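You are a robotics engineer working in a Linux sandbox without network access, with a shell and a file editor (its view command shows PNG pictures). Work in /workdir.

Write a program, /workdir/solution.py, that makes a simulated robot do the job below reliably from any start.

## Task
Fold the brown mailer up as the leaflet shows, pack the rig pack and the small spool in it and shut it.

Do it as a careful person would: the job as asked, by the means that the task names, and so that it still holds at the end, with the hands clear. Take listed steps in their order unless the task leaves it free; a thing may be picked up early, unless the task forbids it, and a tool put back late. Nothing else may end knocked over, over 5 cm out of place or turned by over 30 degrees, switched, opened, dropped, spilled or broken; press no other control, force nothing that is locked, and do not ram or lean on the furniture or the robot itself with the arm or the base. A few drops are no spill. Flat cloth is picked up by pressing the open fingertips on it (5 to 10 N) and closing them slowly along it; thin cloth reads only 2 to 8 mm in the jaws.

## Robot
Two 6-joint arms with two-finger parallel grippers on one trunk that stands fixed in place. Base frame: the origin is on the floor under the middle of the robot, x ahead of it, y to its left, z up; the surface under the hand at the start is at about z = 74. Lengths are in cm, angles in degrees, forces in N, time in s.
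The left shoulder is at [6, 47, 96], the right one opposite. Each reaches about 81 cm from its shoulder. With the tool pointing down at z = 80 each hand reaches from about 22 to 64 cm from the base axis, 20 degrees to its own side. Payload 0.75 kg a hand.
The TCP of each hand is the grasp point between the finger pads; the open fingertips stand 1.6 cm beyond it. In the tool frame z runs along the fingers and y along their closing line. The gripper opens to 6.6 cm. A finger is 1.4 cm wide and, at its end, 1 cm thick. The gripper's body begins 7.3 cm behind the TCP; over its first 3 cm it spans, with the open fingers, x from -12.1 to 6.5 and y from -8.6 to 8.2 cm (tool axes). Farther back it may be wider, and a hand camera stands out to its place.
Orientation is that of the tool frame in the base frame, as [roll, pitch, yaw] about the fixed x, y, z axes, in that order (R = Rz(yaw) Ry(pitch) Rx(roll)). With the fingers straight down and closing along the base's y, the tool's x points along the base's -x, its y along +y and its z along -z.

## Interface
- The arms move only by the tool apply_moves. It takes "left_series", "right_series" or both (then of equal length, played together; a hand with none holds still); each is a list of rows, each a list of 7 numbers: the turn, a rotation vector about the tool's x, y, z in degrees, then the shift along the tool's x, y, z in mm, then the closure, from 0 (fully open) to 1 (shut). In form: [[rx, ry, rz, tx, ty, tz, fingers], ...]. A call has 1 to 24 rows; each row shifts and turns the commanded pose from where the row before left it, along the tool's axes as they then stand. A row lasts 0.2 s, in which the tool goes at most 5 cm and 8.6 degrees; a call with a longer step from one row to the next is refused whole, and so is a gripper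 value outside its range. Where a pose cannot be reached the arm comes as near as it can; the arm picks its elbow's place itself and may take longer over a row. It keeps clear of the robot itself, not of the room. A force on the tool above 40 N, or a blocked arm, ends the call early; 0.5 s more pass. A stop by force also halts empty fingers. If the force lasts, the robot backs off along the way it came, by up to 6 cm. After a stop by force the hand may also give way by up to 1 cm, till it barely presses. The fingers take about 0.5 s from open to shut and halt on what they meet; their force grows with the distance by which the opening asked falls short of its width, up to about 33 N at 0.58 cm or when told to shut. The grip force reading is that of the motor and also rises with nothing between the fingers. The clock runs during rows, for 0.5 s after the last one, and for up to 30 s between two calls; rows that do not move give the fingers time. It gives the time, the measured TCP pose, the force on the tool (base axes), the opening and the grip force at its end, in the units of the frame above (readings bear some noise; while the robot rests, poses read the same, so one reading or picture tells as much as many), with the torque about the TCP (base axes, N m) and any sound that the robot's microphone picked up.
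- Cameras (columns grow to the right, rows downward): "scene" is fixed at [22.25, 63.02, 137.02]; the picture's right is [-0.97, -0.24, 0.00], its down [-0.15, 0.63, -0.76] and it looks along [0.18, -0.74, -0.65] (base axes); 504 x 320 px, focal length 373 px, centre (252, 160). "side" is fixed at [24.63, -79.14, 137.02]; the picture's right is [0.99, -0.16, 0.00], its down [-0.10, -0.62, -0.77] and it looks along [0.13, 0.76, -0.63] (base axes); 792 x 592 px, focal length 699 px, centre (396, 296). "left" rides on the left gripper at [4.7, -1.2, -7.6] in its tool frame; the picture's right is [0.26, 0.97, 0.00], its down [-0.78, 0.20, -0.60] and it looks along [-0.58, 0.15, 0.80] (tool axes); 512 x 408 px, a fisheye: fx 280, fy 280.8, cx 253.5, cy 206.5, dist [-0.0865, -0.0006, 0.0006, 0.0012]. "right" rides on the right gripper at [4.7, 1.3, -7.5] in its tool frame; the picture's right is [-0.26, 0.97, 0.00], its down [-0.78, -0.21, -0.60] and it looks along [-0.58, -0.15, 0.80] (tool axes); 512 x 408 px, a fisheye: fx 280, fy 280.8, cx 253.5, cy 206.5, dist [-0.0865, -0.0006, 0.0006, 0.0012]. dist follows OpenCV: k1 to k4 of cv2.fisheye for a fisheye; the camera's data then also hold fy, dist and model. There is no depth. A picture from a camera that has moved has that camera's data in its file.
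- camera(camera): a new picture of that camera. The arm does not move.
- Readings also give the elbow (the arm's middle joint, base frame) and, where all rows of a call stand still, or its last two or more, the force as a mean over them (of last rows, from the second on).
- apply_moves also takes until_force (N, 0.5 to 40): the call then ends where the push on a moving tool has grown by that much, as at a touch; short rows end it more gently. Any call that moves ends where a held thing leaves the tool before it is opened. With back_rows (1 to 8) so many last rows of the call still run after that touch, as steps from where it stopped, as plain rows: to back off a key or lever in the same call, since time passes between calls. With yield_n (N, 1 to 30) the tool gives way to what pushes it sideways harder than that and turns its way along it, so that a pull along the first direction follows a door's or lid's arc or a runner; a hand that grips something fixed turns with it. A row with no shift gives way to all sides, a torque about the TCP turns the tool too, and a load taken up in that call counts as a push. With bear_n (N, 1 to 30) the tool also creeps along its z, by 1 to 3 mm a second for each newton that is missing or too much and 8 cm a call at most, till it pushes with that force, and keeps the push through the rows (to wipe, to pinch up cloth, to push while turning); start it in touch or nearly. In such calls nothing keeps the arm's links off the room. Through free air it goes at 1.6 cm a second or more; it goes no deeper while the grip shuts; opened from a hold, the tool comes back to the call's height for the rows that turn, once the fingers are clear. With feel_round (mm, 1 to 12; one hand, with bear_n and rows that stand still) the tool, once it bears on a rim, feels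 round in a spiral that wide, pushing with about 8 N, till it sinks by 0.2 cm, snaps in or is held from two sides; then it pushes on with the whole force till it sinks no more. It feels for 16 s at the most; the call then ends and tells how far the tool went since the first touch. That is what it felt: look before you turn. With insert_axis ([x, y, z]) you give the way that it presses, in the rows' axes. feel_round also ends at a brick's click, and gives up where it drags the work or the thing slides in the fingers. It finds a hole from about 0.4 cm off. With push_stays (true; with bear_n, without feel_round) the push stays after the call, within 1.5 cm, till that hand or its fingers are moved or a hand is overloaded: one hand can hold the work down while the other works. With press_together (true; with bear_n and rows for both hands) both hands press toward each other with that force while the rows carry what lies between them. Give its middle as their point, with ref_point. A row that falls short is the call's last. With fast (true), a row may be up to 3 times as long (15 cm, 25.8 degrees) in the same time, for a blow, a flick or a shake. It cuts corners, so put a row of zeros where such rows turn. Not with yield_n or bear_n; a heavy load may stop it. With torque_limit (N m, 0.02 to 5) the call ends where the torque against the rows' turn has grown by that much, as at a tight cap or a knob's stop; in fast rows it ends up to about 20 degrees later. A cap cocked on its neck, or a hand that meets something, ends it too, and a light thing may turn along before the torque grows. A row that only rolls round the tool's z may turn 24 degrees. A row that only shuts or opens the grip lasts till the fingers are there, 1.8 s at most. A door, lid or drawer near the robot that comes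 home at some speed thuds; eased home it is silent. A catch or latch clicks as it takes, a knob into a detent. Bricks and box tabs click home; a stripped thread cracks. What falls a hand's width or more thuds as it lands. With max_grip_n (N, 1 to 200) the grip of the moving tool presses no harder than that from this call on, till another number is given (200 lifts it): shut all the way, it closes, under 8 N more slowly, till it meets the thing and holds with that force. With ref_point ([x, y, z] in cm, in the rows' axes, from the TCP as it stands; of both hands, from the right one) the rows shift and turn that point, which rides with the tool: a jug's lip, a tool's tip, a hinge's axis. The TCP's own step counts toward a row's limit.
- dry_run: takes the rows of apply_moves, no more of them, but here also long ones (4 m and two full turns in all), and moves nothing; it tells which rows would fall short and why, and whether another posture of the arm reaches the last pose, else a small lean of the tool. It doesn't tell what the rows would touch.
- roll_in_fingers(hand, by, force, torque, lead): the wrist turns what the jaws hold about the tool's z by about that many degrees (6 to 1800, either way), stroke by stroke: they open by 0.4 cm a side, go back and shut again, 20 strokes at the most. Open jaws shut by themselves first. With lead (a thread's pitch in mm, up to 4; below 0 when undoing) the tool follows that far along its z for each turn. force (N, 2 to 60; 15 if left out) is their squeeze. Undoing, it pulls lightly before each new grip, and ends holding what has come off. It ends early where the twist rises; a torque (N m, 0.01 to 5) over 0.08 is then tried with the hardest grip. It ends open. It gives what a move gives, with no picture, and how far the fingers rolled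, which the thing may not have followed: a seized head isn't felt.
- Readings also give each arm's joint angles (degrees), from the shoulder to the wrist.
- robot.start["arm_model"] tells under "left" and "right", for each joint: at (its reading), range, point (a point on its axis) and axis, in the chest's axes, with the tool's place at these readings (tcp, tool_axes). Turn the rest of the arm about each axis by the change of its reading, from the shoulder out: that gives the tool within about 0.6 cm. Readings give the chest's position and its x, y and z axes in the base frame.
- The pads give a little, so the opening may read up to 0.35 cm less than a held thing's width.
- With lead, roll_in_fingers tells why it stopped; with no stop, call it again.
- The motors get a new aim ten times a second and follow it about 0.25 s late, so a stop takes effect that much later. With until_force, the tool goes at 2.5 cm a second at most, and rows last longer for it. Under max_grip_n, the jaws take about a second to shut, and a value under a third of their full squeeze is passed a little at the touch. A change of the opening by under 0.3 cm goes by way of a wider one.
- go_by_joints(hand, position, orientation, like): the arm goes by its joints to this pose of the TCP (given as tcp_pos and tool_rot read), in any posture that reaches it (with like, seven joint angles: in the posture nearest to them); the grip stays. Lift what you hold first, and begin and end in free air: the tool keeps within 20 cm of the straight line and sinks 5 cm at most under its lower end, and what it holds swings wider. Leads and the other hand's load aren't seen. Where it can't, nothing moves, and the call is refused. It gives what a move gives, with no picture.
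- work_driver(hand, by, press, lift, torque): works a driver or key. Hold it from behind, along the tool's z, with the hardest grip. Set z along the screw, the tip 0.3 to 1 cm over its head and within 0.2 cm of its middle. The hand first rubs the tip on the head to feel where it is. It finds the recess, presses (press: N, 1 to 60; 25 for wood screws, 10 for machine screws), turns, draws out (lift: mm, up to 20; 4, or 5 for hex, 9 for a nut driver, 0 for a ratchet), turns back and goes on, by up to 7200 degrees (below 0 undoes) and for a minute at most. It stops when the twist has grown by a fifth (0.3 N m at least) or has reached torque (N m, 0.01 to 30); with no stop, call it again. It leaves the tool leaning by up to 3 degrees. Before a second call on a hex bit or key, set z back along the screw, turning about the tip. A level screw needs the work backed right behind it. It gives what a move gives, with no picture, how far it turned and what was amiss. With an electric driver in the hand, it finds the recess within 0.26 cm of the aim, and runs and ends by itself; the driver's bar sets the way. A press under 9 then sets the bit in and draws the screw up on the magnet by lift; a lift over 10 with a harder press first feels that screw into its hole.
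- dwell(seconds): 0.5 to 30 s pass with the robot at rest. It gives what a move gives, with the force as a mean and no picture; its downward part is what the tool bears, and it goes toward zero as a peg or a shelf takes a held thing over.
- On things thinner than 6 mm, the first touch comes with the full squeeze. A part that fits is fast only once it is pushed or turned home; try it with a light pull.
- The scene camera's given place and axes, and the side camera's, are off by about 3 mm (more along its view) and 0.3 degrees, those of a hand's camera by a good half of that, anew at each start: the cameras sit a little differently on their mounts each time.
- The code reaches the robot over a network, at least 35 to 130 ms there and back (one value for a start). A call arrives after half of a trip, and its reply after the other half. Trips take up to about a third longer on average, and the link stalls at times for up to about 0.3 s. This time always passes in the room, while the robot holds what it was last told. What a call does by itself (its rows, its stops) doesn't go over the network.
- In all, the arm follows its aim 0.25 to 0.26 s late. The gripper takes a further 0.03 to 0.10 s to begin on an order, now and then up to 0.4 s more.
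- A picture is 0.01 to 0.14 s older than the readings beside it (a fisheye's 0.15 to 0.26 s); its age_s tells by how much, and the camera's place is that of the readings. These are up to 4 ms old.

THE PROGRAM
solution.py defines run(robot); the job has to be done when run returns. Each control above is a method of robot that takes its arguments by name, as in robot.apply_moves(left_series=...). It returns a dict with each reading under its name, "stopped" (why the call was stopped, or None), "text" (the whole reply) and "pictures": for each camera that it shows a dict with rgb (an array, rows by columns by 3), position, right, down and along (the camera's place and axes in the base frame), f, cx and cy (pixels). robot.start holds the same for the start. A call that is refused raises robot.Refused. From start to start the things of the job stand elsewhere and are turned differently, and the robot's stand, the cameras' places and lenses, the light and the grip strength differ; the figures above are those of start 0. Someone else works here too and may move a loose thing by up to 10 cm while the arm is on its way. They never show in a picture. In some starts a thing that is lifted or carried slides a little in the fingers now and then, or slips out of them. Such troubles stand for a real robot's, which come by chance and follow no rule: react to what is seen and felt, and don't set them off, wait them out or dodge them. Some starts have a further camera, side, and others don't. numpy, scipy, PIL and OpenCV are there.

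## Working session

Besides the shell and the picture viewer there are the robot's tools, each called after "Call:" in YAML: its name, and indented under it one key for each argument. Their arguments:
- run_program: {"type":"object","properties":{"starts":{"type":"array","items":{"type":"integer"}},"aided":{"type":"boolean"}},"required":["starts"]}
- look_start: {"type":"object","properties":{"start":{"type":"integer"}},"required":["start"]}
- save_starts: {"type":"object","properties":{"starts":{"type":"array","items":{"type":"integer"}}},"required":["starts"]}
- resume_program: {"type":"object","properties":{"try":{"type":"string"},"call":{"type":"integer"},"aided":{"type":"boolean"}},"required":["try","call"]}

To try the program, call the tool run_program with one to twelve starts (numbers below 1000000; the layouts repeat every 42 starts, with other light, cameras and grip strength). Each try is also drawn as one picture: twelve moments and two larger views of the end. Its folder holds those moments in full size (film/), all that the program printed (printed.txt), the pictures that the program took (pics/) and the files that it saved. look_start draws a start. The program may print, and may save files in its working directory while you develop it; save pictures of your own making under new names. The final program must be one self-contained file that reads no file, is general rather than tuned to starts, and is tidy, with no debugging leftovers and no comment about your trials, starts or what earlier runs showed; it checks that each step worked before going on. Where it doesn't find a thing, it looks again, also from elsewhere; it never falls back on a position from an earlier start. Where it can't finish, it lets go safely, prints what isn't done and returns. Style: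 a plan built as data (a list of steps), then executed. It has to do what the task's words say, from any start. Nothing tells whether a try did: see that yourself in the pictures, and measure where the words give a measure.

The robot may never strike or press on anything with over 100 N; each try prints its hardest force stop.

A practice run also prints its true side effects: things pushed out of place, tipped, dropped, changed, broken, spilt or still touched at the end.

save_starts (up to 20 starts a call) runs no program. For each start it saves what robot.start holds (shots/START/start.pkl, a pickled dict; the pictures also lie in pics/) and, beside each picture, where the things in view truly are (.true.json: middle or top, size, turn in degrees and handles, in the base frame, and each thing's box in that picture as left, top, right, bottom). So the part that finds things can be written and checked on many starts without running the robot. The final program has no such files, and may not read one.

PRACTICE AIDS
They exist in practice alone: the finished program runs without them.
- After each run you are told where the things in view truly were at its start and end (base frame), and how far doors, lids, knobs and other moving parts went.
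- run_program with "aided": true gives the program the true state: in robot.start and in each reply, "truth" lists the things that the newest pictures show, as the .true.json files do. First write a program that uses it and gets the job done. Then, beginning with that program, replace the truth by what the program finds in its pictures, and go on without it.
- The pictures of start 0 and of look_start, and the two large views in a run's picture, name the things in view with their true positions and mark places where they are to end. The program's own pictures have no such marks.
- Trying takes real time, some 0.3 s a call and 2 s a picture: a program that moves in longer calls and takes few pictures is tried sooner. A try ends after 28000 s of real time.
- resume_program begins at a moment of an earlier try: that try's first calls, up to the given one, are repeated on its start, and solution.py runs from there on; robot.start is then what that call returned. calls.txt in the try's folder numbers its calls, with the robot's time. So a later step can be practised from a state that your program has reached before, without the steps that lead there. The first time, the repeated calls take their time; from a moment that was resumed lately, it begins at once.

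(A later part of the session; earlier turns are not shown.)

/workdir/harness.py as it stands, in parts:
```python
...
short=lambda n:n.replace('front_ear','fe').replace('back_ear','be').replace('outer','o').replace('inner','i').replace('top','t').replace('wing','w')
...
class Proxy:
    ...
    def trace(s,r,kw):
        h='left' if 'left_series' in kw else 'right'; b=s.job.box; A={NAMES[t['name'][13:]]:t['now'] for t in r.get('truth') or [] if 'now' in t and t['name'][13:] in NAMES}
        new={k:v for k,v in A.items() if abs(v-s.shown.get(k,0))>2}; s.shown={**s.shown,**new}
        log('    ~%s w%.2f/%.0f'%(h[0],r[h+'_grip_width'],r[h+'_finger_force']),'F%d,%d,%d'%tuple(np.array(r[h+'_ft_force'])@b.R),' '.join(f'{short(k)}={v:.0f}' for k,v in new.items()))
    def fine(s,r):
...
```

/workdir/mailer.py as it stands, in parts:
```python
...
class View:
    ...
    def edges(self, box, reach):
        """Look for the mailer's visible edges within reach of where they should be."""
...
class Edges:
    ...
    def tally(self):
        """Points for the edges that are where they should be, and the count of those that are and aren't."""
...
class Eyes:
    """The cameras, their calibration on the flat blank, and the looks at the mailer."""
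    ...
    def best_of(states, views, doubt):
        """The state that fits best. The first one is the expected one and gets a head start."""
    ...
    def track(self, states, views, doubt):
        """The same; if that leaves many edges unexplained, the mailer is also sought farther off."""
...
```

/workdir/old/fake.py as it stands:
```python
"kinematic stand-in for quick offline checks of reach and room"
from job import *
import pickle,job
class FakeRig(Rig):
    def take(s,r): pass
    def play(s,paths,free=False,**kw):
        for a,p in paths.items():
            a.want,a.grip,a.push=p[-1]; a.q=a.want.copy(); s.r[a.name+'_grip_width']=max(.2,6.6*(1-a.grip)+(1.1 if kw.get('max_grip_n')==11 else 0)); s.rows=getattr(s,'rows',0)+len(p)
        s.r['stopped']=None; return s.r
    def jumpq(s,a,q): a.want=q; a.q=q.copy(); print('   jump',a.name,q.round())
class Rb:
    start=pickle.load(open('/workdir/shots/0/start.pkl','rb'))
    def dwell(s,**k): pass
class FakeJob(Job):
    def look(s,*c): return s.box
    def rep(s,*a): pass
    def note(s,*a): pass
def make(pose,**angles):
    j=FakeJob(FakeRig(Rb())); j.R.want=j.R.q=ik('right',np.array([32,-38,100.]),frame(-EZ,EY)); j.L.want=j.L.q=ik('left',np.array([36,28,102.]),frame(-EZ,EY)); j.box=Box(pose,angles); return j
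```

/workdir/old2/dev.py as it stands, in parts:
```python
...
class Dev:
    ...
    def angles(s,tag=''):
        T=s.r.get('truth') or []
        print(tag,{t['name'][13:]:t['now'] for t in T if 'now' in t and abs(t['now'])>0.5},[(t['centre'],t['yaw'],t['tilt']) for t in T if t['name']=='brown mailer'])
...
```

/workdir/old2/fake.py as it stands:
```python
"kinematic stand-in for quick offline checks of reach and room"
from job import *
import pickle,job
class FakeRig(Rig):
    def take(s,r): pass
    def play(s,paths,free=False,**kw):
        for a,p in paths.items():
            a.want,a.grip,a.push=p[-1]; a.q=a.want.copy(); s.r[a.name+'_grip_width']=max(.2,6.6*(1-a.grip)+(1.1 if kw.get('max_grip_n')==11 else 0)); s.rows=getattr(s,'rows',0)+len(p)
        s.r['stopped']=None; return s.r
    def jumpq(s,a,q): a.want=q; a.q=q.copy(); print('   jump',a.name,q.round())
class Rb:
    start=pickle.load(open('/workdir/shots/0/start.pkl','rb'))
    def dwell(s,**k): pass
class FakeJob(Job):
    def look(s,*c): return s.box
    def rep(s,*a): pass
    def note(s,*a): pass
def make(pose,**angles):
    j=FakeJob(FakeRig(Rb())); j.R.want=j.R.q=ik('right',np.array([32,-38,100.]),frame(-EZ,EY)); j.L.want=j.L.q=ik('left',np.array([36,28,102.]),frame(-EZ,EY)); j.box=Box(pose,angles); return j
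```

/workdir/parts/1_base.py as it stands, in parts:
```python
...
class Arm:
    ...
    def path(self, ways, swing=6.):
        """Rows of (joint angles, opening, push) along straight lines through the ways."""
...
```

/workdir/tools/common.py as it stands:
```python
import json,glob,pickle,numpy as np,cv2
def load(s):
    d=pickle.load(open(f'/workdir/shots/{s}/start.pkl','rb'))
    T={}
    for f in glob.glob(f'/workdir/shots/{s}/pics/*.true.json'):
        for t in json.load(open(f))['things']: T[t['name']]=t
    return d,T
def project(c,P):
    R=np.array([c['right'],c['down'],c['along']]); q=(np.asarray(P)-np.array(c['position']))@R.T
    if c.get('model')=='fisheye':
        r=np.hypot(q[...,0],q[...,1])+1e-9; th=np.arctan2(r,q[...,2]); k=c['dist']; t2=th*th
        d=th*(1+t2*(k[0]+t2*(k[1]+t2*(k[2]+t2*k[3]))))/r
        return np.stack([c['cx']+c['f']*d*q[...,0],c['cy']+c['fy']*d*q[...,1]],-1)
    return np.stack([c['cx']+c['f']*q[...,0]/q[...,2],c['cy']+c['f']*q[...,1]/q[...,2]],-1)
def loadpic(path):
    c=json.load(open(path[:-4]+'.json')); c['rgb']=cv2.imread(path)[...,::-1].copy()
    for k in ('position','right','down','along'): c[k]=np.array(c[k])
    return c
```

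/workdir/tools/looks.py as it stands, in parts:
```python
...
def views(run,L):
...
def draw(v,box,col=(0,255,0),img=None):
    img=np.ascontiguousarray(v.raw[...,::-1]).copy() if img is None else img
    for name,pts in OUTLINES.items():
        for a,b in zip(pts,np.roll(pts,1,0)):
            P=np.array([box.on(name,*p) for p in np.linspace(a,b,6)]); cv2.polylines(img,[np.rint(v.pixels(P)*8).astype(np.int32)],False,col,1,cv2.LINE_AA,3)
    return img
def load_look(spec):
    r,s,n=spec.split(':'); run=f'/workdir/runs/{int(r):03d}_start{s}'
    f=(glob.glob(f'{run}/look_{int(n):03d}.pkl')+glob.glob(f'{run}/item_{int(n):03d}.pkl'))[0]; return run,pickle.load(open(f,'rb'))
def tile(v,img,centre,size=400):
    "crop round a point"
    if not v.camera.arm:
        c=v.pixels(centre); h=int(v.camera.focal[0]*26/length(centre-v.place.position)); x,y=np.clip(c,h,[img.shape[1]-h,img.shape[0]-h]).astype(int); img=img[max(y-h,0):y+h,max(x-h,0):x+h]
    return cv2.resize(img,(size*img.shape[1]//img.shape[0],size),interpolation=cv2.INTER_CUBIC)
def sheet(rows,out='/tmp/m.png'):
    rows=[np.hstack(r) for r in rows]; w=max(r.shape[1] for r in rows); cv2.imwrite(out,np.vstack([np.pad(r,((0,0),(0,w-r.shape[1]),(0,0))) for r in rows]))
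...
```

```bash
cd /workdir && cat parts/3_eyes.py
```

```text
# ---------------------------------------------------------------- seeing

COARSE = 4      # pixels to a cell of the coarse picture


def edge_samples(step=.6):
    """Points along the panels' edges: panel, place, direction, and the hinge that lies there."""
    samples = []
    for index, (name, points) in enumerate(OUTLINES.items()):
        near = [hinge for hinge, (parent, _, _) in HINGES.items() if name in (hinge, parent)]
        for a, b in zip(points, np.roll(points, -1, 0)):
            n = int(length(b - a) / step)
            for p in a + (b - a) * (np.arange(n)[:, None] + .5) / max(n, 1):
                in_notch = abs(p[0]) < 1.3 and p[1] < -10.9
                in_tab = abs(p[0]) > 20.9 and abs(p[1]) < 1.2
                hinges = [h for h in near if abs((p - HINGES[h][1]) @ HINGES[h][2]) < .01]
                if n > 1 and not in_notch and not in_tab:
                    samples.append((index, [*p, 0], [*unit(b - a), 0], PANELS.index((hinges or ['base'])[0])))
    return map(np.array, zip(*samples))


def turns_with(panel, hinge):
    return panel == hinge or panel != 'base' and turns_with(HINGES[panel][0], hinge)


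EDGE_PANEL, EDGE_POINT, EDGE_WAY, EDGE_HINGE = edge_samples()
TURNS_WITH = {hinge: np.array([turns_with(panel, hinge) for panel in PANELS]) for hinge in HINGES}


def robot_balls(arm):
    """Balls (x, y, z, radius) that cover an arm."""
    p, R = arm.pose(arm.q)
    finger = [(0, side * (arm.width / 2 + y), z, radius) for side in (-1, 1) for y, z, radius in
              ((.2, -.3, .6), (.4, -1.2, .9), (.6, -2.4, 1.3), (.9, -3.8, 1.8), (1.2, -5.6, 2.4), (1.3, -8, 2.6))]
    body = [(0, y, -10.5, 2.8) for y in (-6.5, -3.2, 0, 3.2, 6.5)] + [(0, 0, z, 4.2) for z in (-14, -18, -22)]
    balls = np.array(finger + body + [(5, 0, -10.5, 2.8), (-9.5, 0, -12.5, 3.6), (-5, 0, -14, 3)])
    _, points, _ = chain(arm.name, arm.q)
    links = np.vstack([forearm_points(arm, arm.q), np.linspace(points[1], points[2], 8)])
    return np.vstack([np.c_[balls[:, :3] @ R.T + p, balls[:, 3]], np.c_[links, np.full(len(links), 5.)]])


class Camera:
    """A camera's lens, the errors of its given place, and the table's colour as it sees it."""
    DOUBT = np.array([.4, .4, .4, .3, .3, .3])

    def __init__(self, picture, arm=None):
        self.arm, self.errors = arm, arm.errors if arm else np.zeros(6)
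        self.centre = np.array([picture['cx'], picture['cy']])
        self.focal = np.array([picture['f'], picture.get('fy', picture['f'])])
        self.bend = picture['dist'] if picture.get('model') == 'fisheye' else None
        self.table, self.table_share = np.array([105, 112, 115], np.float32), 20
        self.height, self.width = picture['rgb'].shape[:2]
        cells = np.stack(np.meshgrid(np.arange(self.width // COARSE), np.arange(self.height // COARSE)), -1)
        self.rays = self.rays_at(cells * COARSE + (COARSE - 1) / 2).astype(np.float32)

    def radius(self, angle):
        if self.bend is None:
            return np.tan(np.minimum(angle, 1.4))
        return angle * np.polyval([*self.bend[::-1], 1], angle**2)

    def pixels(self, points):
        off = length(points[..., :2]) + 1e-9
        radius = self.radius(np.minimum(np.arctan2(off, points[..., 2]), 1.7))
        return self.centre + self.focal * points[..., :2] * (radius / off)[..., None]

    def rays_at(self, pixels):
        flat, angles = (pixels - self.centre) / self.focal, np.linspace(0, 1.4, 400)
        angle = np.interp(length(flat), self.radius(angles), angles)[..., None]
        return np.concatenate([unit(flat) * np.sin(angle), np.cos(angle)], -1)


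@dataclass
class Place:
    """Where a camera is. Its errors are reckoned as a shift and a turn about the pivot."""
    position: np.ndarray
    axes: np.ndarray
    pivot: np.ndarray

    def carried(self, R, shift):
        return Place(R @ self.position + shift, R @ self.axes, R @ self.pivot + shift)

    def off(self, offset):
        R = turn(offset[3:])
        return self.carried(R, self.pivot - R @ self.pivot + offset[:3])

    def offset_to(self, other):
        R = other.axes @ self.axes.T
        return np.r_[other.position + R @ (self.pivot - self.position) - self.pivot, turn_of(R)]


class View:
    """One picture, sorted into card, background and robot."""

    def __init__(self, picture, camera, arms):
        self.camera, self.q = camera, camera.arm and camera.arm.q
        self.given = Place(np.array(picture['position']), np.array([picture[k] for k in ('right', 'down', 'along')]).T,
                           np.array(picture['position']))
        self.place = self.reckoned(camera.errors)
        self.rgb = cv2.GaussianBlur(picture['rgb'].astype(np.float32), (0, 0), .8)
        balls = np.vstack([robot_balls(arm) for arm in arms])
        toward = balls[:, :3] - self.place.position
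        nearness = np.sqrt(np.maximum(length(toward)**2 - balls[:, 3]**2, 1))
        ahead = length(toward) > balls[:, 3] + .5
        self.hidden = (self.rays() @ (toward / nearness[:, None])[ahead].T.astype(np.float32) > 1).any(-1)
        self.coarse = cv2.resize(self.rgb, self.hidden.shape[::-1], interpolation=cv2.INTER_AREA)
        self.note_table()
        self.brown, self.light = self.tones(self.rgb)
        brown, light = self.tones(self.coarse)
        self.evidence = np.where(brown > .07, 1, -(light > -.55).astype(np.float32)) * ~self.hidden

    def reckoned(self, errors):
        """The camera's place, if these are the errors of its arm or mount."""
        arm = self.camera.arm
        if not arm:
            return replace(self.given.off(errors), pivot=np.array([36, 14, TABLE]))
        (p0, R0), (p1, R1) = arm.pose(self.q, np.zeros(12)), arm.pose(self.q, errors)
        R = R1 @ R0.T
        return replace(self.given.carried(R, p1 - R @ p0 + R1 @ errors[9:]), pivot=p1)

    def rays(self):
        return self.camera.rays @ self.place.axes.T.astype(np.float32)

    def landing(self, rays, z=TABLE):
        return self.place.position + rays * ((z - self.place.position[2]) / np.minimum(rays[..., 2:], -1e-3))

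    def pixels(self, points):
        return self.camera.pixels((points - self.place.position) @ self.place.axes)

    def coarse_at(self, image, points, outside=0):
        cells = (self.pixels(points) - (COARSE - 1) / 2) / COARSE
        return ndimage.map_coordinates(image, [cells[..., 1], cells[..., 0]], order=1, cval=outside)

    def note_table(self):
        """The table is the coolest grey of which there is much."""
        x, y, _ = np.moveaxis(self.landing(self.rays()), -1, 0)
        colours = self.coarse[(abs(x - 42) < 17) & (abs(y - 8) < 32) & ~self.hidden]
        if len(colours) < 50:
            colours = self.coarse.reshape(-1, 3)
        colours = colours[colours.sum(1) >= .5 * np.percentile(colours.sum(1), 70)]
        warmth = (colours[:, 0] - colours[:, 2]) / (colours.sum(1) + 1)
        table = colours[(abs(warmth - np.percentile(warmth, 15)) < .03) & (abs(warmth + .025) < .075)]
        if len(table) > self.camera.table_share:
            self.camera.table, self.camera.table_share = np.median(table, 0), len(table)

    def tones(self, rgb):
        """Brownness and log brightness, both 0 on the table."""
        rgb = rgb / self.camera.table
        total = rgb.sum(-1)
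        return (rgb[..., 0] - rgb[..., 2]) / (total + .15), np.log(total / 3 + .03)

    def edges(self, box, reach):
        """Look for the mailer's visible edges within reach of where they should be."""
        R, shift = box.frames
        folded = np.array([name == 'base' or abs(box[name]) > 25 for name in PANELS])[EDGE_HINGE]
        panel, flat, flat_way = EDGE_PANEL[folded], EDGE_POINT[folded], EDGE_WAY[folded]
        place = lambda vectors: np.einsum('nij,nj->ni', R[panel], vectors)
        way, eye = place(flat_way), self.place.position
        out = unit(np.cross(way, place(flat) + shift[panel] - eye))
        out *= np.sign((out * np.cross(way, R[panel, :, 2])).sum(1))[:, None]
        flat = flat + EZ * CARD / 2 * np.sign((out * R[panel, :, 2]).sum(1))[:, None]
        points = place(flat) + shift[panel]

        eye_flat = np.einsum('pi,pij->pj', eye - shift, R)[:, None]
        covered, backed = False, False
        for off in (-.15, .3):
            seen = (points + off * out - shift[:, None]) @ R
            part = eye_flat[..., 2] / (eye_flat[..., 2] - seen[..., 2] + 1e-9)
            hit = (part > 0) & (beyond(eye_flat + part[..., None] * (seen - eye_flat)) < .05)
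            hit[panel, np.arange(len(panel))] = False
            covered, backed = covered | (hit & (part < 1) & (abs(seen[..., 2]) > .2)).any(0), hit.any(0)
        clear = self.coarse_at(self.hidden.astype(np.float32), points, 1) < .3
        keep = clear & ~covered & (length(np.cross(way, unit(points - eye))) > .25)
        panel, flat, points, way, out, backed = (a[keep] for a in (panel, flat, points, way, out, backed))

        pixel = self.pixels(points)
        along, across = ((self.pixels(points + .05 * v) - pixel) / .05 for v in (way, out))
        across -= unit(along) * (across * unit(along)).sum(1)[:, None]
        scale = length(across)
        span = np.maximum(reach, 2.5 / scale)
        steps = np.arange(-23, 24) * np.maximum(span / 20, .5 / scale)[:, None]
        spots = pixel[:, None] + steps[..., None] * across[:, None] + np.array([-.2, 0, .2])[:, None, None, None] * along[:, None]
        brown, light = (ndimage.map_coordinates(image, [spots[..., 1], spots[..., 0]], order=1, cval=none).mean(0)
                        for image, none in ((self.brown, 0), (self.light, -3)))
        steps, inner, outer = steps[:, 3:-3], np.s_[:, :-6], np.s_[:, 6:]
        rim = (brown[inner] - brown[outer]) / .06 * (light[outer] > -.6) * (brown[outer] < .09)
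        fold = np.minimum(abs(light[inner] - light[outer]) / .1, 4) * (np.minimum(brown[inner], brown[outer]) > .04)
        strength = np.where(backed[:, None], fold, rim) * (abs(steps) <= span[:, None])
        best = (strength * (1 - .4 * (steps / span[:, None])**2)).argmax(1)[:, None]
        peak = np.take_along_axis(strength, best, 1)
        weight = np.maximum(strength - .6 * peak, 0) * (abs(np.arange(41) - best) <= 5) + 1e-9
        miss = (weight * steps).sum(1) / weight.sum(1)
        dark = (light[:, 17:30].min(1) < -.6) & (brown[:, 17:30].min(1) < .03)
        normal = unit(np.cross(way, points + miss[:, None] * out - eye)) @ self.place.axes
        spread = np.hypot(.6 / scale, np.where(backed, .12, .05))
        return Edges(panel, flat, normal, spread, miss, peak[:, 0] > 1, backed, dark)


@dataclass
class Edges:
    panel: np.ndarray
    flat: np.ndarray        # the sample's place in the flat blank
    normal: np.ndarray      # of the plane through the camera in which the edge was found
    spread: np.ndarray
    miss: np.ndarray
    found: np.ndarray
    backed: np.ndarray      # there is card behind it
    dark: np.ndarray        # too dark to tell

    def tally(self):
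        """Points for the edges that are where they should be, and the count of those that are and aren't."""
        right = self.found & (abs(self.miss) < 2.2 * self.spread)
        wrong = ~right & ~self.dark
        rim = ~self.backed
        return np.array([np.where(rim, right - 1. * wrong, .6 * right - .3 * wrong).sum(),
                         (right & rim).sum(), (wrong & rim).sum()])


@dataclass
class Fit:
    box: Box
    places: list
    spread: np.ndarray
    score: float
    right: int
    wrong: int

    @property
    def good(self):
        return self.right > 25 and self.right > 1.5 * self.wrong


POSE = ['x', 'y', 'yaw']


def changed(box, names, change):
    change = dict(zip(names, change))
    return Box(box.pose + [change.pop(name, 0) for name in POSE],
               {**box.angles, **{name: box[name] + by for name, by in change.items()}})


def slopes(box, names, panel, points):
    """How points of the mailer move with each of the named quantities."""
    out, local = [], (points - box.origin) @ box.R
    for name in names:
        if name in HINGES:
            parent, at, (dx, dy) = HINGES[name]
            axis = np.radians(box.panel(parent)[0] @ [dy, -dx, 0])
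            out.append(np.cross(axis, points - box.on(parent, *at)) * TURNS_WITH[name][panel, None])
        else:
            near = changed(box, [name], [.01])
            out.append((local @ near.R.T + near.origin - points) / .01)
    return np.reshape(out, (len(names), len(points), 3))


def fit(box, views, doubt, view_doubts, reaches):
    """Bring the mailer's edges onto those in the views. The doubts tell what may change, and how far."""
    names, places = list(doubt), [view.place for view in views]
    prior = 1 / np.concatenate([list(doubt.values()), *view_doubts])**2
    x, now = np.zeros(len(prior)), box
    blocks = [slice(len(names) + 6 * i, len(names) + 6 * i + 6) for i in range(len(views))]
    for reach in reaches:
        found = [view.edges(now, reach) for view in views]
        for _ in range(3):
            information, pull, (R, shift) = np.diag(prior), -prior * x, now.frames
            for view, edges, block in zip(views, found, blocks):
                points = np.einsum('nij,nj->ni', R[edges.panel], edges.flat) + shift[edges.panel]
                normal = edges.normal @ view.place.axes.T
                miss = (normal * (points - view.place.position)).sum(1)
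                J = np.zeros((len(miss), len(x)))
                J[:, :len(names)] = (slopes(now, names, edges.panel, points) * normal).sum(-1).T
                J[:, block] = -np.c_[normal, np.radians(np.cross(points - view.place.pivot, normal))]
                spread = np.maximum(edges.spread, reach / 7)
                weight = .3 * edges.found / spread**2 / (1 + (miss / spread / 1.8)**2)
                information, pull = information + J.T * weight @ J, pull - J.T @ (weight * miss)
            x += np.linalg.solve(information, pull)
            now = changed(box, names, x)
            for view, place, block in zip(views, places, blocks):
                view.place = place.off(x[block])
    tally = sum(view.edges(now, .45).tally() for view in views)
    result = Fit(now, [view.place for view in views], np.linalg.inv(information), tally[0] - prior @ x**2 / 2, *tally[1:])
    for view, place in zip(views, places):
        view.place = place
    return result


def search(box, views, span, swing, count=3):
    """The poses near the given one at which the mailer best covers brown and only brown."""
    flat = Box((0, 0, 0), box.angles)
    R, shift = flat.frames
    inward = np.cross(EZ, EDGE_WAY)
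    inside, around = ((np.einsum('nij,nj->ni', R[EDGE_PANEL], EDGE_POINT + off * inward) + shift[EDGE_PANEL])[::5]
                      for off in (1, -2))
    around = around[(around[:, 2] < TABLE + .5) & (np.array([flat.distance(p[None]) for p in around]) > 1.5)]
    points, sign = np.vstack([inside, around]), np.r_[np.ones(len(inside)), -np.ones(len(around))]
    points = points - TABLE * EZ
    reach, layers = span + 29, np.arange(int(points[:, 2].max()) + 2)
    steps = np.arange(-reach, reach + 1)
    grid = np.stack(np.meshgrid(box.pose[0] + steps, box.pose[1] + steps, TABLE + layers, indexing='ij'), -1)
    evidence = np.lib.stride_tricks.sliding_window_view(sum(view.coarse_at(view.evidence, grid) for view in views),
                                                        (2 * span + 1,) * 2, (0, 1))
    yaws = box.pose[2] + np.arange(-swing, swing + .1, 4)
    cells = [np.rint(points @ turn(EZ * yaw).T + [29, 29, 0]).astype(int) for yaw in yaws]
    scores = np.array([np.tensordot(sign, evidence[tuple(cell.T)], 1) for cell in cells])
    peaks = np.argwhere(scores == ndimage.maximum_filter(scores, 7))
    best = sorted(peaks, key=lambda i: -scores[tuple(i)])[:count]
    return [box.moved([box.pose[0] + x - span, box.pose[1] + y - span, yaws[yaw]]) for yaw, x, y in best]


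class Eyes:
    """The cameras, their calibration on the flat blank, and the looks at the mailer."""

    def __init__(self, rig):
        self.rig, self.shots = rig, []
        self.cameras = {name: Camera(picture, rig.arms.get(name)) for name, picture in rig.robot.start['pictures'].items()}
        self.fixed = [name for name in self.cameras if name not in rig.arms]

    def view(self, name, picture=None):
        return View(picture or self.rig.picture(name), self.cameras[name], self.rig.arms.values())

    def forget(self):
        self.shots.clear()
        for camera in self.cameras.values():
            camera.errors[:] = 0

    @staticmethod
    def settle(views):
        for view in views:
            view.place = view.reckoned(view.camera.errors)

    @staticmethod
    def find_blank(views):
        doubts = [[1.5, 1.5, 1, 4, 4, 4] if view.camera.arm else [.5, .5, .5, .3, .3, .3] for view in views]
        fits = [fit(box, views, dict(x=3, y=3, yaw=6), doubts, (3, 2, 1.2, .7, .4))
                for box in search(Box((38, 15, -90)), views, 21, 180)]
        return max(fits, key=lambda found: found.score)

    def sight(self, view, blank):
        """Note where the flat blank says that this view's camera is."""
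        fits, reckoned = [], view.place
        for seen in [blank] + (search(blank, [view], 6, 12, 1) if view.camera.arm else []):
            R = blank.R @ seen.R.T
            view.place = reckoned.carried(R, blank.origin - R @ seen.origin)
            doubt = [3, 3, 3, 8, 8, 8] if view.camera.arm else [2, 2, .5, .4, .4, 2]
            fits.append(fit(blank, [view], {}, [doubt], (2.5, 1.8, 1.2, .7, .4, .3)))
        best = max(fits, key=lambda found: found.score)
        view.place = best.places[0] if best.good else reckoned
        if best.good:
            self.shots.append((view, best.places[0].carried(blank.R.T, -blank.R.T @ blank.origin), best.spread))
        return best.good

    def calibrate(self, blank, cameras):
        """Fit the cameras' and arms' errors to the sightings; with several cameras also the blank's pose."""
        errors = [camera.errors for camera in cameras]
        doubt = np.concatenate([[3, 3, 5] if len(cameras) > 1 else [1e-3] * 3] + [(c.arm or c).DOUBT for c in cameras])
        ends = np.cumsum([3] + [len(e) for e in errors])
        shots = [(view, seen, cameras.index(view.camera), np.linalg.inv(np.linalg.cholesky(
            spread + np.diag([.1] * 3 + [.3] * 3 if view.camera.arm else [.03] * 6)**2)))
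            for view, seen, spread in self.shots if view.camera in cameras]

        def misses(x):
            box, parts = Box(blank.pose + x[:3]), np.split(x, ends)[1:]
            return np.concatenate([weight @ view.reckoned(parts[i]).offset_to(seen.carried(box.R, box.origin))
                                   for view, seen, i, weight in shots] + [x / doubt])
        x = np.concatenate([NOTHING] + errors)
        for loss in ('soft_l1', 'cauchy'):
            x = least_squares(misses, x, loss=loss, f_scale=2, x_scale=doubt, ftol=1e-4).x
        for own, part in zip(errors, np.split(x, ends)[1:]):
            own[:] = part
        return Box(blank.pose + x[:3])

    @staticmethod
    def best_of(states, views, doubt):
        """The state that fits best. The first one is the expected one and gets a head start."""
        doubts = [[.2, .2, .2, .5, .5, .5] if view.camera.arm else [.15] * 6 for view in views]
        first = fit(states[0], views, doubt, doubts, (1.6, 1, .6, .4))
        first.score += 4
        others = [fit(state.moved(first.box.pose if first.good else state.pose), views, doubt, doubts, (1, .6, .4))
                  for state in states[1:]]
        return max([first] + others, key=lambda found: found.score)

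    def track(self, states, views, doubt):
        """The same; if that leaves many edges unexplained, the mailer is also sought farther off."""
        fits = [self.best_of(states, views, doubt)]
        if fits[0].right < 3 * fits[0].wrong + 20:
            fits += [self.best_of([state.moved(guess.pose) for state in states], views, {**doubt, 'x': 2, 'y': 2, 'yaw': 5})
                     for guess in search(states[0], views, 13, 40)]
        return max(fits, key=lambda found: found.score)


class Table:
    """What stands on the table: the boards, which are low, and the leaflet, which leans away."""
    CORNER, CELL, CELLS = np.array([10., -50]), .5, (160, 220)

    def __init__(self, views, blank):
        cells = np.moveaxis(np.indices(self.CELLS), 0, -1) * self.CELL + self.CORNER
        points = np.dstack([cells, np.full(self.CELLS, TABLE)])
        bare, wood = np.zeros(self.CELLS), np.zeros(self.CELLS)
        for view in views:
            eye = view.place.position
            past_stand = eye[0] + (cells[..., 0] - eye[0]) * (eye[2] - 84) / (eye[2] - TABLE) > 19
            steep = -unit(points - eye)[..., 2]
            weight = (view.coarse_at(view.hidden.astype(np.float32), points, 1) < .1) * past_stand * steep**2 * (steep > .3)
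            pixels = view.pixels(points).astype(np.float32)
            brown, light = (cv2.remap(image, pixels, None, cv2.INTER_LINEAR) for image in (view.brown, view.light))
            plain = (abs(brown) < .035) & (abs(light + .08) < .37)
            bare += weight * np.where(plain, 1.5, -1. * (light > -.45))
            wood += weight * np.where(brown > .07, 1, -1. * (light > -.45))
        under = beyond(((points.reshape(-1, 3) - blank.origin) @ blank.R)[None]).min(0).reshape(self.CELLS) < 1.2
        free = self.opened(~self.opened(~(bare > 0) & ~under, 1.5), 2.5)
        boards = np.zeros(self.CELLS, np.uint8)
        labels, count = ndimage.label(self.opened((wood > 0) & ~under, 1))
        for piece in (labels == i + 1 for i in range(count)):
            hull = cv2.fillConvexPoly(np.zeros_like(boards), cv2.convexHull(cv2.findNonZero(piece.astype(np.uint8))), 1)
            if piece.sum() > 60 and cells[piece][:, 0].mean() < 65 and free[abs(self.away(hull) - 2.5) < 1].mean() > .3:
                boards |= hull
        ahead = cells - blank.pose[:2]
        leaflet = ~free & (self.away(boards) > 1) & (ahead[..., 0] > np.maximum(12, .8 * abs(ahead[..., 1])))
        self.to_board, self.to_leaflet = self.away(boards), self.away(self.opened(leaflet, 5))
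        self.to_edge = self.away(~free & (self.to_board > 2))

    def away(self, mask):
        return ndimage.distance_transform_edt(mask == 0) * self.CELL if mask.any() else np.full(self.CELLS, 99.)

    def opened(self, mask, width):
        return self.away(self.away(~mask) > width / 2) <= width / 2

    def at(self, grid, points):
        i, j = np.clip(np.rint((points[..., :2] - self.CORNER) / self.CELL).astype(int), 0, np.array(self.CELLS) - 1).T
        return grid[i, j].T

    def room(self, points, boards=2.7):
        """The least distance from the points to the leaflet and to what lies on the boards."""
        height = points[:, 2] - TABLE
        return min((self.at(self.to_leaflet, points) + .25 * height - .5).min(),
                   np.maximum(self.at(self.to_board, points) - .5, height - boards).min())

    def room_to_lie(self, rim):
        """The same for the mailer, whose base also has to stay on the table."""
        return min(self.room(rim), off_stand(rim), self.at(self.to_edge, rim[:16]).min())


THICK, BOARD = 1.7, .9
AROUND = np.array([heading(azimuth) for azimuth in range(0, 360, 15)])


@dataclass
class Item:
    """A thing to pack. It is told by a patch: the pack's blue body, the spool's white label."""
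    name: str
    width: float
    round: bool
    play: float     # how far the patch's outline may stray
    slot: float     # its place along the mailer

    def corners(self, place):
        patch = 2.25 * AROUND + THICK / 2 * EZ if self.round else list(product((-2.5, 2.5), (-3.25, 3.25), (-.85, .85)))
        return patch @ turn(EZ * place[3]).T + place[:3]

    def patches(self, view):
        masks = [(view.light > level) & (abs(view.brown) < .07) for level in (-.5, -.15, .2)] if self.round else [view.brown < -.13]
        for mask in masks:
            for contour in cv2.findContours(mask.astype(np.uint8), cv2.RETR_LIST, cv2.CHAIN_APPROX_NONE)[0]:
                if 25 < len(contour) < 900 and cv2.contourArea(contour, True) < 0:
                    yield view.camera.rays_at(contour[:, 0].astype(float)) @ view.place.axes.T

    def match(self, view, rays, level):
        """The share of a patch's outline that the item explains if it lies on this level, and its place then."""
        flat = lambda toward: view.landing(toward, level + THICK)
        outline, place = flat(rays), lambda x: np.array([x[0], x[1], level + THICK / 2, x[2]])
        area = lambda points: cv2.contourArea(cv2.convexHull(points[:, :2].astype(np.float32)))
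        shape = lambda x: flat(self.corners(place(x)) - view.place.position)
        pixel = length(outline[0] - view.place.position) / view.camera.focal[0]
        middle, reach = outline.mean(0)[:2], (outline @ AROUND.T).max(0) + pixel * (.4 if self.round else 1.5)
        if length(middle - [42, -8]) > 45 or not .45 < area(outline) / area(shape([*middle, 0])) < 1.3:
            return 0, None
        middle += (reach - (shape([*middle, 0]) @ AROUND.T).max(0)) @ AROUND[:, :2] * 2 / len(AROUND)
        misses = lambda x: np.r_[(shape(x) @ AROUND.T).max(0) + x[3] - reach, x[3]]
        best = min((least_squares(misses, [*middle, yaw, 0], loss='cauchy', f_scale=.12, x_scale=[1, 1, 15, 1], ftol=1e-4)
                    for yaw in ((0,) if self.round else (0, 45, 90, 135))), key=lambda result: result.cost)
        found, fitting = place(best.x), abs(best.fun[:-1]) < self.play + .6 * pixel
        if self.round:
            ring = lambda image, radius: ndimage.map_coordinates(
                image, view.pixels(found[:3] + THICK / 2 * EZ + radius * AROUND).T[::-1], order=1)
            fitting &= (np.median(ring(view.light, 1.8)) - ring(view.light, 2.5) > .35) & (ring(view.brown, 2.5) > -.13)
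        return fitting.mean() * (best.fun.min() > -3.2 * self.play - pixel), found

    def spot(self, view, level=None):
        """The item's middle and yaw, or None. With no level given, it lies on a board or on the table."""
        matches = [(*self.match(view, rays, level or TABLE + BOARD), rays) for rays in self.patches(view)]
        share, place, rays = max(matches, key=lambda match: match[0], default=(0, None, None))
        if share < .55:
            return None
        on_board = view.coarse_at(view.evidence, place[:3] - THICK / 2 * EZ + 4.3 * AROUND).sum() > 0
        return place if level or on_board else self.match(view, rays, TABLE)[1]


PACK, SPOOL = Item('rig pack', 5., False, .16, -2.5), Item('small spool', 5.4, True, .08, 3.7)
```

```bash
cd /workdir && cat tools/looks.py; ls runs/086_start57 | head -100 | tr '\n' ' '; ls runs/086_start57/pics | wc -l; ls runs/084_start42/pics | wc -l; grep -n -A14 -B6 "RESCUE" runs/086_start57/log.txt | cut -c1-160
```

```text
import sys,glob,pickle,os; sys.path[:0]=['/workdir','/workdir/tools']
from harness import *
from common import loadpic
def files(run): return sorted(f for f in glob.glob(f'{run}/pics/*.png') if not os.path.basename(f).startswith('000'))
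def picfiles(run,L):
    F=files(run)
    if 'nth' in L: return F[L['nth']-len(L['pics']):L['nth']]
    calls=[int(l.split()[0]) for l in open(run+'/calls.txt') if l.split()[-1]=='camera']
    for shift in (0,1,2,3):
        try: out=[F[calls.index(c-shift)] for c,_ in L['pics']]
        except ValueError: continue
        if all(f.endswith(n+'.png') for f,(_,n) in zip(out,L['pics'])): return out
class Rb: pass
CACHE={}
def views(run,L):
    out=[]
    for f,(_,n) in zip(picfiles(run,L),L['pics']):
        pic=loadpic(f); cam=Camera(pic,L['arms'].get(n)); e,cam.table,cam.table_share=L['cameras'][n]; cam.errors[:]=e
        if (run,n) in CACHE and not os.environ.get('OLD'): cam.table=CACHE[run,n]
        elif (cam.table[0]-cam.table[2])/cam.table.sum()>.06 and not os.environ.get('OLD'):
            c=np.vstack([cv2.imread(g)[::8,::8,::-1].reshape(-1,3) for g in files(run) if g.endswith(n+'.png')][::3]).astype(np.float32); c=c[(c.sum(1)>200)&(c.sum(1)<480)]
            cam.table=CACHE.setdefault((run,n),np.median(c[(c[:,0]-c[:,2])/c.sum(1)<.03],0)) if (run,n) not in CACHE else CACHE[run,n]
        out.append(View(pic,cam,L['arms'].values())); out[-1].name=n; out[-1].raw=pic['rgb']
    return out
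def draw(v,box,col=(0,255,0),img=None):
    img=np.ascontiguousarray(v.raw[...,::-1]).copy() if img is None else img
    for name,pts in OUTLINES.items():
        for a,b in zip(pts,np.roll(pts,1,0)):
            P=np.array([box.on(name,*p) for p in np.linspace(a,b,6)]); cv2.polylines(img,[np.rint(v.pixels(P)*8).astype(np.int32)],False,col,1,cv2.LINE_AA,3)
    return img
def load_look(spec):
    r,s,n=spec.split(':'); run=f'/workdir/runs/{int(r):03d}_start{s}'
    f=(glob.glob(f'{run}/look_{int(n):03d}.pkl')+glob.glob(f'{run}/item_{int(n):03d}.pkl'))[0]; return run,pickle.load(open(f,'rb'))
def tile(v,img,centre,size=400):
    "crop round a point"
    if not v.camera.arm:
        c=v.pixels(centre); h=int(v.camera.focal[0]*26/length(centre-v.place.position)); x,y=np.clip(c,h,[img.shape[1]-h,img.shape[0]-h]).astype(int); img=img[max(y-h,0):y+h,max(x-h,0):x+h]
    return cv2.resize(img,(size*img.shape[1]//img.shape[0],size),interpolation=cv2.INTER_CUBIC)
def sheet(rows,out='/tmp/m.png'):
    rows=[np.hstack(r) for r in rows]; w=max(r.shape[1] for r in rows); cv2.imwrite(out,np.vstack([np.pad(r,((0,0),(0,w-r.shape[1]),(0,0))) for r in rows]))
if __name__=='__main__':
    rows=[]
    for spec in sys.argv[1:]:
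        run,L=load_look(spec); c=Box(*(L.get('true') or L.get('box') or L['states'][0])).at(0,0,4)
        rows.append([tile(v,np.ascontiguousarray(v.raw[...,::-1]),c,360) for v in views(run,L)])
    sheet(rows)
calls.txt film film.png item_301.pkl item_303.pkl item_313.pkl item_314.pkl item_316.pkl item_318.pkl item_328.pkl log.txt look_032.pkl look_036.pkl look_040.pkl look_048.pkl look_052.pkl look_060.pkl look_064.pkl look_071.pkl look_075.pkl look_083.pkl look_087.pkl look_095.pkl look_099.pkl look_106.pkl look_113.pkl look_121.pkl look_131.pkl look_135.pkl look_142.pkl look_148.pkl look_155.pkl look_161.pkl look_168.pkl look_173.pkl look_180.pkl look_185.pkl look_192.pkl look_198.pkl look_205.pkl look_210.pkl look_222.pkl look_227.pkl look_232.pkl look_239.pkl look_247.pkl look_254.pkl look_259.pkl look_266.pkl look_273.pkl look_286.pkl look_291.pkl look_296.pkl look_307.pkl look_322.pkl look_332.pkl look_338.pkl look_343.pkl look_351.pkl look_356.pkl look_363.pkl look_368.pkl look_373.pkl look_382.pkl look_392.pkl look_400.pkl look_405.pkl look_411.pkl look_417.pkl look_422.pkl look_436.pkl look_440.pkl look_446.pkl pics printed.txt solution.py table.png 506
546
110-    @363  wL=94 TILT1 
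111-curl_tuck c366
112-    @368 35.3,11.0,-98 lid=15 TILT1 <wR-13>
113-     -99.0 joints
114-    STUCK the left arm has no room for the joints
115-    @373 34.9,11.5,-102 back=90 lid=1 wR=104  <LOST>
116:    RESCUE
117-hold_down c376
118-    22,270 
119-    @382  back=84  
120-clasp_lid c385
121-    refused go_by_joints it found no way there; nothing moved
122-    14,1 
123-    @392  back=90  
124-    ~r w0.75/12 F8,0,4 feL=91 oL=90 wL=94
125-    ~r w0.70/26 F5,1,-2 
126-    ~r w0.63/26 F2,-1,3 
127-    @400 35.2,10.4,-97 back=86 wR=172  
128-curl_tuck c403
129-    @405  lid=16  
130-    90,12 
```

```bash
cd /workdir && for d in runs/087_*; do echo $d $(grep -c ratchet $d/log.txt) $(grep -c "stop " $d/log.txt) $(tail -1 $d/log.txt); done; grep -B8 -A3 "stop " runs/087_start49/log.txt | cut -c1-120 | head -50
```

```text
runs/087_start45 5 0 end call 132 t=205 real=466/374
runs/087_start49 6 2 end call 149 t=221 real=468/391
runs/087_start50 5 0 end call 132 t=215 real=461/376
runs/087_start51 6 1 end call 138 t=202 real=461/371
runs/087_start52 6 0 end call 177 t=245 real=559/467
runs/087_start54 5 0 end call 135 t=210 real=456/373
runs/087_start55 6 0 end call 133 t=200 real=455/363
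runs/087_start56 5 0 end call 121 t=188 real=407/330
runs/087_start58 5 0 end call 121 t=187 real=397/330
runs/087_start60 5 0 end call 122 t=194 real=430/347
    right 7 [-0.1 -0.3 -0.2  1.2  0.2  0.   0.  -0.6 -0.3 -0.  -0.1  0.1] rms [0.13, 0.09, 0.05, 0.14, 0.44, 0.21]
    left 7 [-0.1  0.   0.1  0.7  1.7  0.7  0.5  0.   0.1  0.   0.1  0. ] rms [0.07, 0.12, 0.03, 0.27, 0.11, 0.14]
    side 1 [-0.3  0.2  0.2 -0.2  0.  -0.2] rms [0.05, 0.06, 0.09, 0.1, 0.03, 0.03]
drag c30
    3,180 
    @32 32.9,12.8,-73   
    [12 0,2 w6.56/6.60 a0 x33.1]
    [21 0,13 w6.58/6.60 a0 x33.1]
    stop 37 row 8 (left hand): 40 N 
    STUCK 
    [0 2,-2 w6.59/6.60 a0 x35.5]
    [0 0,-1 w6.59/6.60 a0 x35.5]
--
carry c78
    180,2.2,-1 0.4 table
    @87 35.9,19.2,-82   
ratchet front c89
    0,0 
    [t-2.3 19 0,20 w6.57/6.60 a0 x36.1]
    [19 -8,24 w6.08/4.85 a0 x35.8]
    [19 -10,22 w5.66/4.85 a37 x35.8]
    stop 97 row 3 (left hand): 40 N 
    STUCK 
    [0 2,-1 w6.58/6.60 a13 x36.1]
    [0 0,0 w6.58/6.60 a13 x36.1]
```

```bash
cd /workdir && cat > tools/relook.py <<'E'
import sys; sys.path[:0]=['/workdir','/workdir/tools']
from looks import *
np.set_printoptions(precision=1,suppress=True,linewidth=200)
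rows=[]
for spec in sys.argv[1:]:
    run,L=load_look(spec); V=views(run,L); states=[Box(*s) for s in L['states']]; true=Box(*L['true']) if L['true'] else None
    f=Eyes.track(Eyes,states,V,L['doubt']) if 0 else None
    e=Eyes.__new__(Eyes); f=e.track(states,V,L['doubt'])
    fmt=lambda b:str(b.pose)+' '+' '.join(f'{short(k)}={v:.0f}' for k,v in b.angles.items() if abs(v)>.5)
    print(spec,L['step'],[v.name for v in V]); print(' exp ',fmt(states[0])); print(' others',[{short(k):round(v) for k,v in s.angles.items() if v!=states[0][k]} for s in states[1:]]); print(' doubt',{short(k):v for k,v in L['doubt'].items() if v!=3})
    print(' fit ',fmt(f.box),'score %.0f'%f.score,f.right,f.wrong)
    if true:
        print(' true',fmt(true)); g=e.best_of([true],V,L['doubt']); print(' from true',fmt(g.box),'score %.0f'%g.score,g.right,g.wrong,[v.edges(g.box,.45).tally() for v in V])
    rows.append([tile(v,draw(v,f.box),f.box.at(0,0,4),360) for v in V])
sheet(rows)
E
OMP_NUM_THREADS=1 python tools/relook.py 86:57:373 84:42:492
```

```text
86:57:373 curl_tuck ['scene', 'side', 'left', 'right']
 exp  [ 35.3  11.  -98.7] front=87 back=90 lid=15 beL=90 beR=90 feL=90 feR=90 oL=90 oR=90 tL=91 tR=91 iL=88 iR=88 wL=95 wR=102
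 others [{'wR': 159}]
 doubt {'x': 1, 'y': 1, 'wR': 8}
 fit  [  35.    11.5 -102.2] front=86 back=84 lid=11 beL=91 beR=90 feL=90 feR=90 oL=89 oR=90 tL=89 tR=93 iL=89 iR=89 wL=99 wR=108 score 226 248.0 189.0
 true [  34.9   11.5 -102. ] front=87 back=90 lid=1 beL=89 beR=89 feL=89 feR=90 oL=89 oR=90 tL=90 tR=92 iL=90 iR=88 wL=94 wR=104
 from true [  34.9   11.5 -102. ] front=86 back=85 beL=89 beR=89 feL=89 feR=90 oL=89 oR=91 tL=87 tR=93 iL=90 iR=88 wL=94 wR=105 score 563 408.0 49.0 [array([72.3, 76. , 22. ]), array([277.9, 165. ,   2. ]), array([89.4, 73. , 10. ]), array([96.3, 84. , 24. ])]
84:42:492 tuck_in ['scene', 'side', 'left', 'right']
 exp  [  38.5   16.1 -100.3] front=87 back=90 lid=18 tuck=64 beL=90 beR=90 feL=90 feR=90 oL=90 oR=90 tL=91 tR=91 iL=88 iR=88 wL=93 wR=102
 others [{'wR': 165}]
 doubt {'x': 1, 'y': 1, 'wR': 8}
 fit  [  38.5   16.3 -105.7] front=90 back=80 lid=29 tuck=67 beL=91 beR=90 feL=90 feR=92 oL=90 oR=89 tL=93 tR=93 iL=89 iR=89 wL=96 wR=92 score 227 317.0 248.0
 true [  38.5   16.2 -105. ] front=89 back=87 lid=6 tuck=62 beL=90 beR=89 feL=89 feR=90 oL=90 oR=90 tL=92 tR=92 iL=88 iR=87 wL=93 wR=104
 from true [  38.5   16.3 -105. ] front=90 back=85 lid=8 tuck=61 beL=90 beR=89 feL=86 feR=90 oL=90 oR=89 tL=92 tR=93 iL=88 iR=87 wL=91 wR=103 score 751 500.0 35.0 [array([270.5, 197. ,   0. ]), array([215.6, 125. ,   9. ]), array([110.3,  79. ,  38. ]), array([66.1, 62. , 34. ])]
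```

```bash
cd /workdir && cat tools/lid.py && cat fake.py && cat scan.py && sed -n 95,200p parts/1_base.py
```

```text
import sys; sys.path.insert(0,'/workdir')
from fake import *
tables=pickle.load(open('/workdir/ck/tables.pkl','rb')); s=int(sys.argv[1])
for st in sys.argv[2:]:
    mailer.SHUTTING=eval(st); OUT.clear()
    j=make(s,tables[s]); j.box=Box((31.3,10,-92),dict(front=85,back=85,lid=-47,wingR=20,**{k:v for S in 'LR' for k,v in {**side_angles(S,90,92,87),'front_ear'+S:89,'back_ear'+S:89}.items()}))
    j.travel(j.left,j.left.posture(np.array([41,40,102.]),frame(-EZ,EY)))
    print(st,dry(j,len(PLAN)-1),j.box.pose)
    j.box=j.box.folded(lid=46,tuck=64); j.pressed=False
    print(dry(j,len(PLAN)-1),end=' ')
    print('; '.join('%s %.1f %s %s'%(o[0],o[1],o[2][:3],','.join('%.0f'%v for v in np.hstack(o[3])) if o[3] else '') for o in OUT))
"kinematic stand-in: runs the plan with ideal outcomes, to check reach and room"
import sys,pickle,time; sys.path[:0]=['/workdir','/workdir/tools']
import harness; from harness import *
from common import load
OUT=[]
class Rb:
    class Refused(Exception): pass
class FakeRig(Rig):
    rows_n=holding=0
    def play(s,paths,squeeze=200,**kw):
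        for a,p in paths.items():
            a.want,a.gap,a.push=p[-1]; a.q=a.want.copy(); a.width=max(s.holding or .5,a.gap+(1.1 if squeeze<20 else 0)); s.holding=s.holding if a.gap>0 else 0; s.rows_n+=len(p)
    def jump(s,a,q): a.want=q; a.q=q.copy()
    def wait(s,t): pass
mailer.Rig=FakeRig
class FakeJob(Job):
    def observe(s,states,doubt): return states[0]
    def choose(s,arm,*a,**k):
        r=super().choose(arm,*a,**k); OUT.append((s.key,r[0],r[1][4:],r[2],s.box.pose)); return r
    def spot(s,item): s.rig.holding=item.width; return s.items[item.name]
    def fetch(s,item,place): super().fetch(item,place); s.rig.holding=0; s.items[item.name]=np.r_[s.box.at(item.slot,0,1.15),0]
    def off_middle(s,item): return NOTHING
    def latch(s,arm,side,*k): super().latch(arm,side,*k); s.latched.add(side)
    def find_item(s,item): return s.items[item.name]
class Open:
    def room(s,p): return 9
    room_to_lie=lambda s,r:9
def make(start,table=None):
    d,T=load(start); rb=Rb(); rb.start=d; j=FakeJob(rb); m=T['brown mailer']; j.box=Box([*m['centre'][:2],m['yaw']]); j.table=table or Open(); j.key=''
    j.items={n:np.array([*T[n]['centre'],T[n]['yaw']]) for n in('rig pack','small spool')}
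    j.park(j.right); return j
def dry(j,first=1,last=99):
    for stage in PLAN[first:last]:
        for step in stage.steps:
            j.key=step.act.__name__+''.join(' '+str(getattr(a,'name',a)) for a in step.args[:1])
            for j.attempt in range(step.tries):
                if step.done(j): break
                try: step.act(j,*step.args)
                except Stuck as e: return f'{j.key}: {e} at {j.box.pose}'
            if not step.done(j): return f'{j.key} not done'
if __name__=='__main__':
    j=make(int(sys.argv[1])); t=time.time(); print(dry(j),time.time()-t,j.rig.rows_n)
    for o in OUT: print(o[0],'%.1f'%o[1],o[2],str(o[3]).replace('np.float64',''),o[4])
import sys; sys.path.insert(0,'/workdir')
from fake import *
tables=pickle.load(open('/workdir/ck/tables.pkl','rb'))
_ap=Job.approach; CH=[]
def approach(s,arm,*a,**k):
    try: return _ap(s,arm,*a,**k)
    finally: CH.append(OUT[-1])
Job.approach=approach
for s in map(int,sys.argv[1:]):
    j=make(s,tables[s]); CH.clear(); t=time.time()
    try: why=dry(j)
    except Exception as e: why=traceback.format_exc()[-300:]
    low={}
    for k,r,what,key,pose in CH:
        if r<(-.15 if k[:4] in("rais",) else .25): low[k]='%.1f %s'%(r,what[:6])
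    print(s,'%ds'%(time.time()-t),'; '.join(f'{k} {v}' for k,v in low.items()),'=> '+why if why else '',flush=True)


def chain(hand, q):
    """The axis of each joint, a point on each axis, and the tool's axes."""
    s = MIRROR[hand]
    waist = turn(EZ * s * q[0])
    fore = waist @ turn(EY * (q[1] + q[2] - 90))
    rolled = fore @ turn(EX * s * q[3])
    R = rolled @ turn(EY * q[4]) @ turn(EX * s * q[5]) @ TOOL
    shoulder = SHOULDER[hand]
    elbow = shoulder + waist @ turn(EY * q[1]) @ UPPER_ARM
    wrist = elbow + FOREARM * fore[:, 0]
    axes = [s * EZ, waist[:, 1], waist[:, 1], s * fore[:, 0], rolled[:, 1], s * R[:, 2]]
    return np.array(axes), np.array([shoulder, shoulder, elbow, wrist, wrist, wrist]), R


def tool_pose(hand, q):
    _, points, R = chain(hand, q)
    return points[3] + HAND * R[:, 2], R


def flipped(q):
    """The other wrist posture for the same tool pose."""
    return np.array([q[0], q[1], q[2], wrap(q[3] + 180), -q[4], wrap(q[5] + 180)])


def joints_for(hand, p, R, near=None):
    s, upper, crank = MIRROR[hand], math.hypot(*UPPER_ARM), math.atan2(UPPER_ARM[0], UPPER_ARM[2])
    x, y, z = (p - HAND * R[:, 2] - SHOULDER[hand]).tolist()
    far = math.hypot(x, y, z)
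    if not 5 < far < upper + FOREARM - .04:
        return None
    waist = math.degrees(math.atan2(y, x))
    rise = math.asin(z / far) + math.acos((upper**2 + far**2 - FOREARM**2) / (2 * upper * far))
    shoulder = 90 - math.degrees(crank + rise)
    elbow = 180 + math.degrees(crank - math.acos((upper**2 + FOREARM**2 - far**2) / (2 * upper * FOREARM)))
    M = (turn((0, 0, waist)) @ turn((0, shoulder + elbow - 90, 0))).T @ R @ TOOL.T
    wrist = s * math.atan2(M[1, 0], -M[2, 0]), math.acos(min(1, max(-1, M[0, 0]))), s * math.atan2(M[0, 1], M[0, 2])
    q = np.array([s * waist, shoulder, elbow, *map(math.degrees, wrist)])
    if near is None:
        return q
    return near + min(wrap(q - near), wrap(flipped(q) - near), key=lambda d: abs(d).sum())


def leeway(postures):
    """Degrees left to a joint's limit, a stretched elbow or a straight wrist."""
    Q = np.atleast_2d(postures)
    return min((Q - LOWEST).min(), (HIGHEST - Q).min(), Q[:, 2].min() - 18, abs(Q[:, 4]).min() - 10) - 2


@dataclass
class Way:
    """A pose of the fingertips to go through. What is left out stays as it was."""
    p: np.ndarray = None
    R: np.ndarray = None
    gap: float = None
    push: np.ndarray = None
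    rows: int = 1
    step: float = 3.
    box: 'Box' = None       # the mailer as it will be by then
    touch: float = 6.5      # so much of the fingers may touch it
    shun: tuple = ()        # but not these panels


class Arm:
    """One arm: what it reads, what it was told, and how it strays from both."""
    DOUBT = np.array([2, 1, 1, 4, 4, 4, .7, .7, .7, .18, .18, .18])

    def __init__(self, name, reply):
        self.name = name
        self.errors = np.zeros(12)          # of the joints, the shoulder's place and the camera's
        self.read(reply)
        self.aim, self.want = self.read_pose, self.q
        self.gap, self.push, self.squeeze = OPEN, NOTHING, 200
        self.adrift = False                 # after a stop the commanded pose is only roughly known
        self.last_way = np.zeros(6)         # the direction in which each joint last moved
        self.extra_lag, self.samples = np.zeros((2, 6)), np.ones((2, 6))

    def read(self, reply):
        angles = Rotation.from_euler('xyz', reply[self.name + '_tool_rot'], degrees=True)
        self.read_pose = np.array(reply[self.name + '_tcp_pos']), angles.as_matrix()
        self.width = reply[self.name + '_grip_width']
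        self.force = np.array(reply[self.name + '_ft_force'])
        self.q = np.delete(reply[self.name + '_joint angles'], 2)
        finer = joints_for(self.name, *self.read_pose, self.q)
        if finer is not None and abs(finer - self.q).max() < .3:
            self.q = finer

    def pose(self, q, errors=None):
        """The true fingertip place and tool axes at the read joint angles q."""
        errors = self.errors if errors is None else errors
        p, R = tool_pose(self.name, q + errors[:6])
        return p + errors[6:9] + TIP * R[:, 2], R

    def posture(self, p, R, near=None):
        near = None if near is None else near + self.errors[:6]
        q = joints_for(self.name, p - self.errors[6:9] - TIP * R[:, 2], R, near)
        return None if q is None else q - self.errors[:6]

    def higher(self, q, rise):
        """The same wrist angles with the wrist higher, drawn in where the arm would be stretched."""
        _, points, R = chain(self.name, q)
        wrist = points[3] - points[0]
        if rise == 0 or wrist[2] > 34:
            return q
        wrist[2] = min(wrist[2] + rise, 34)
```

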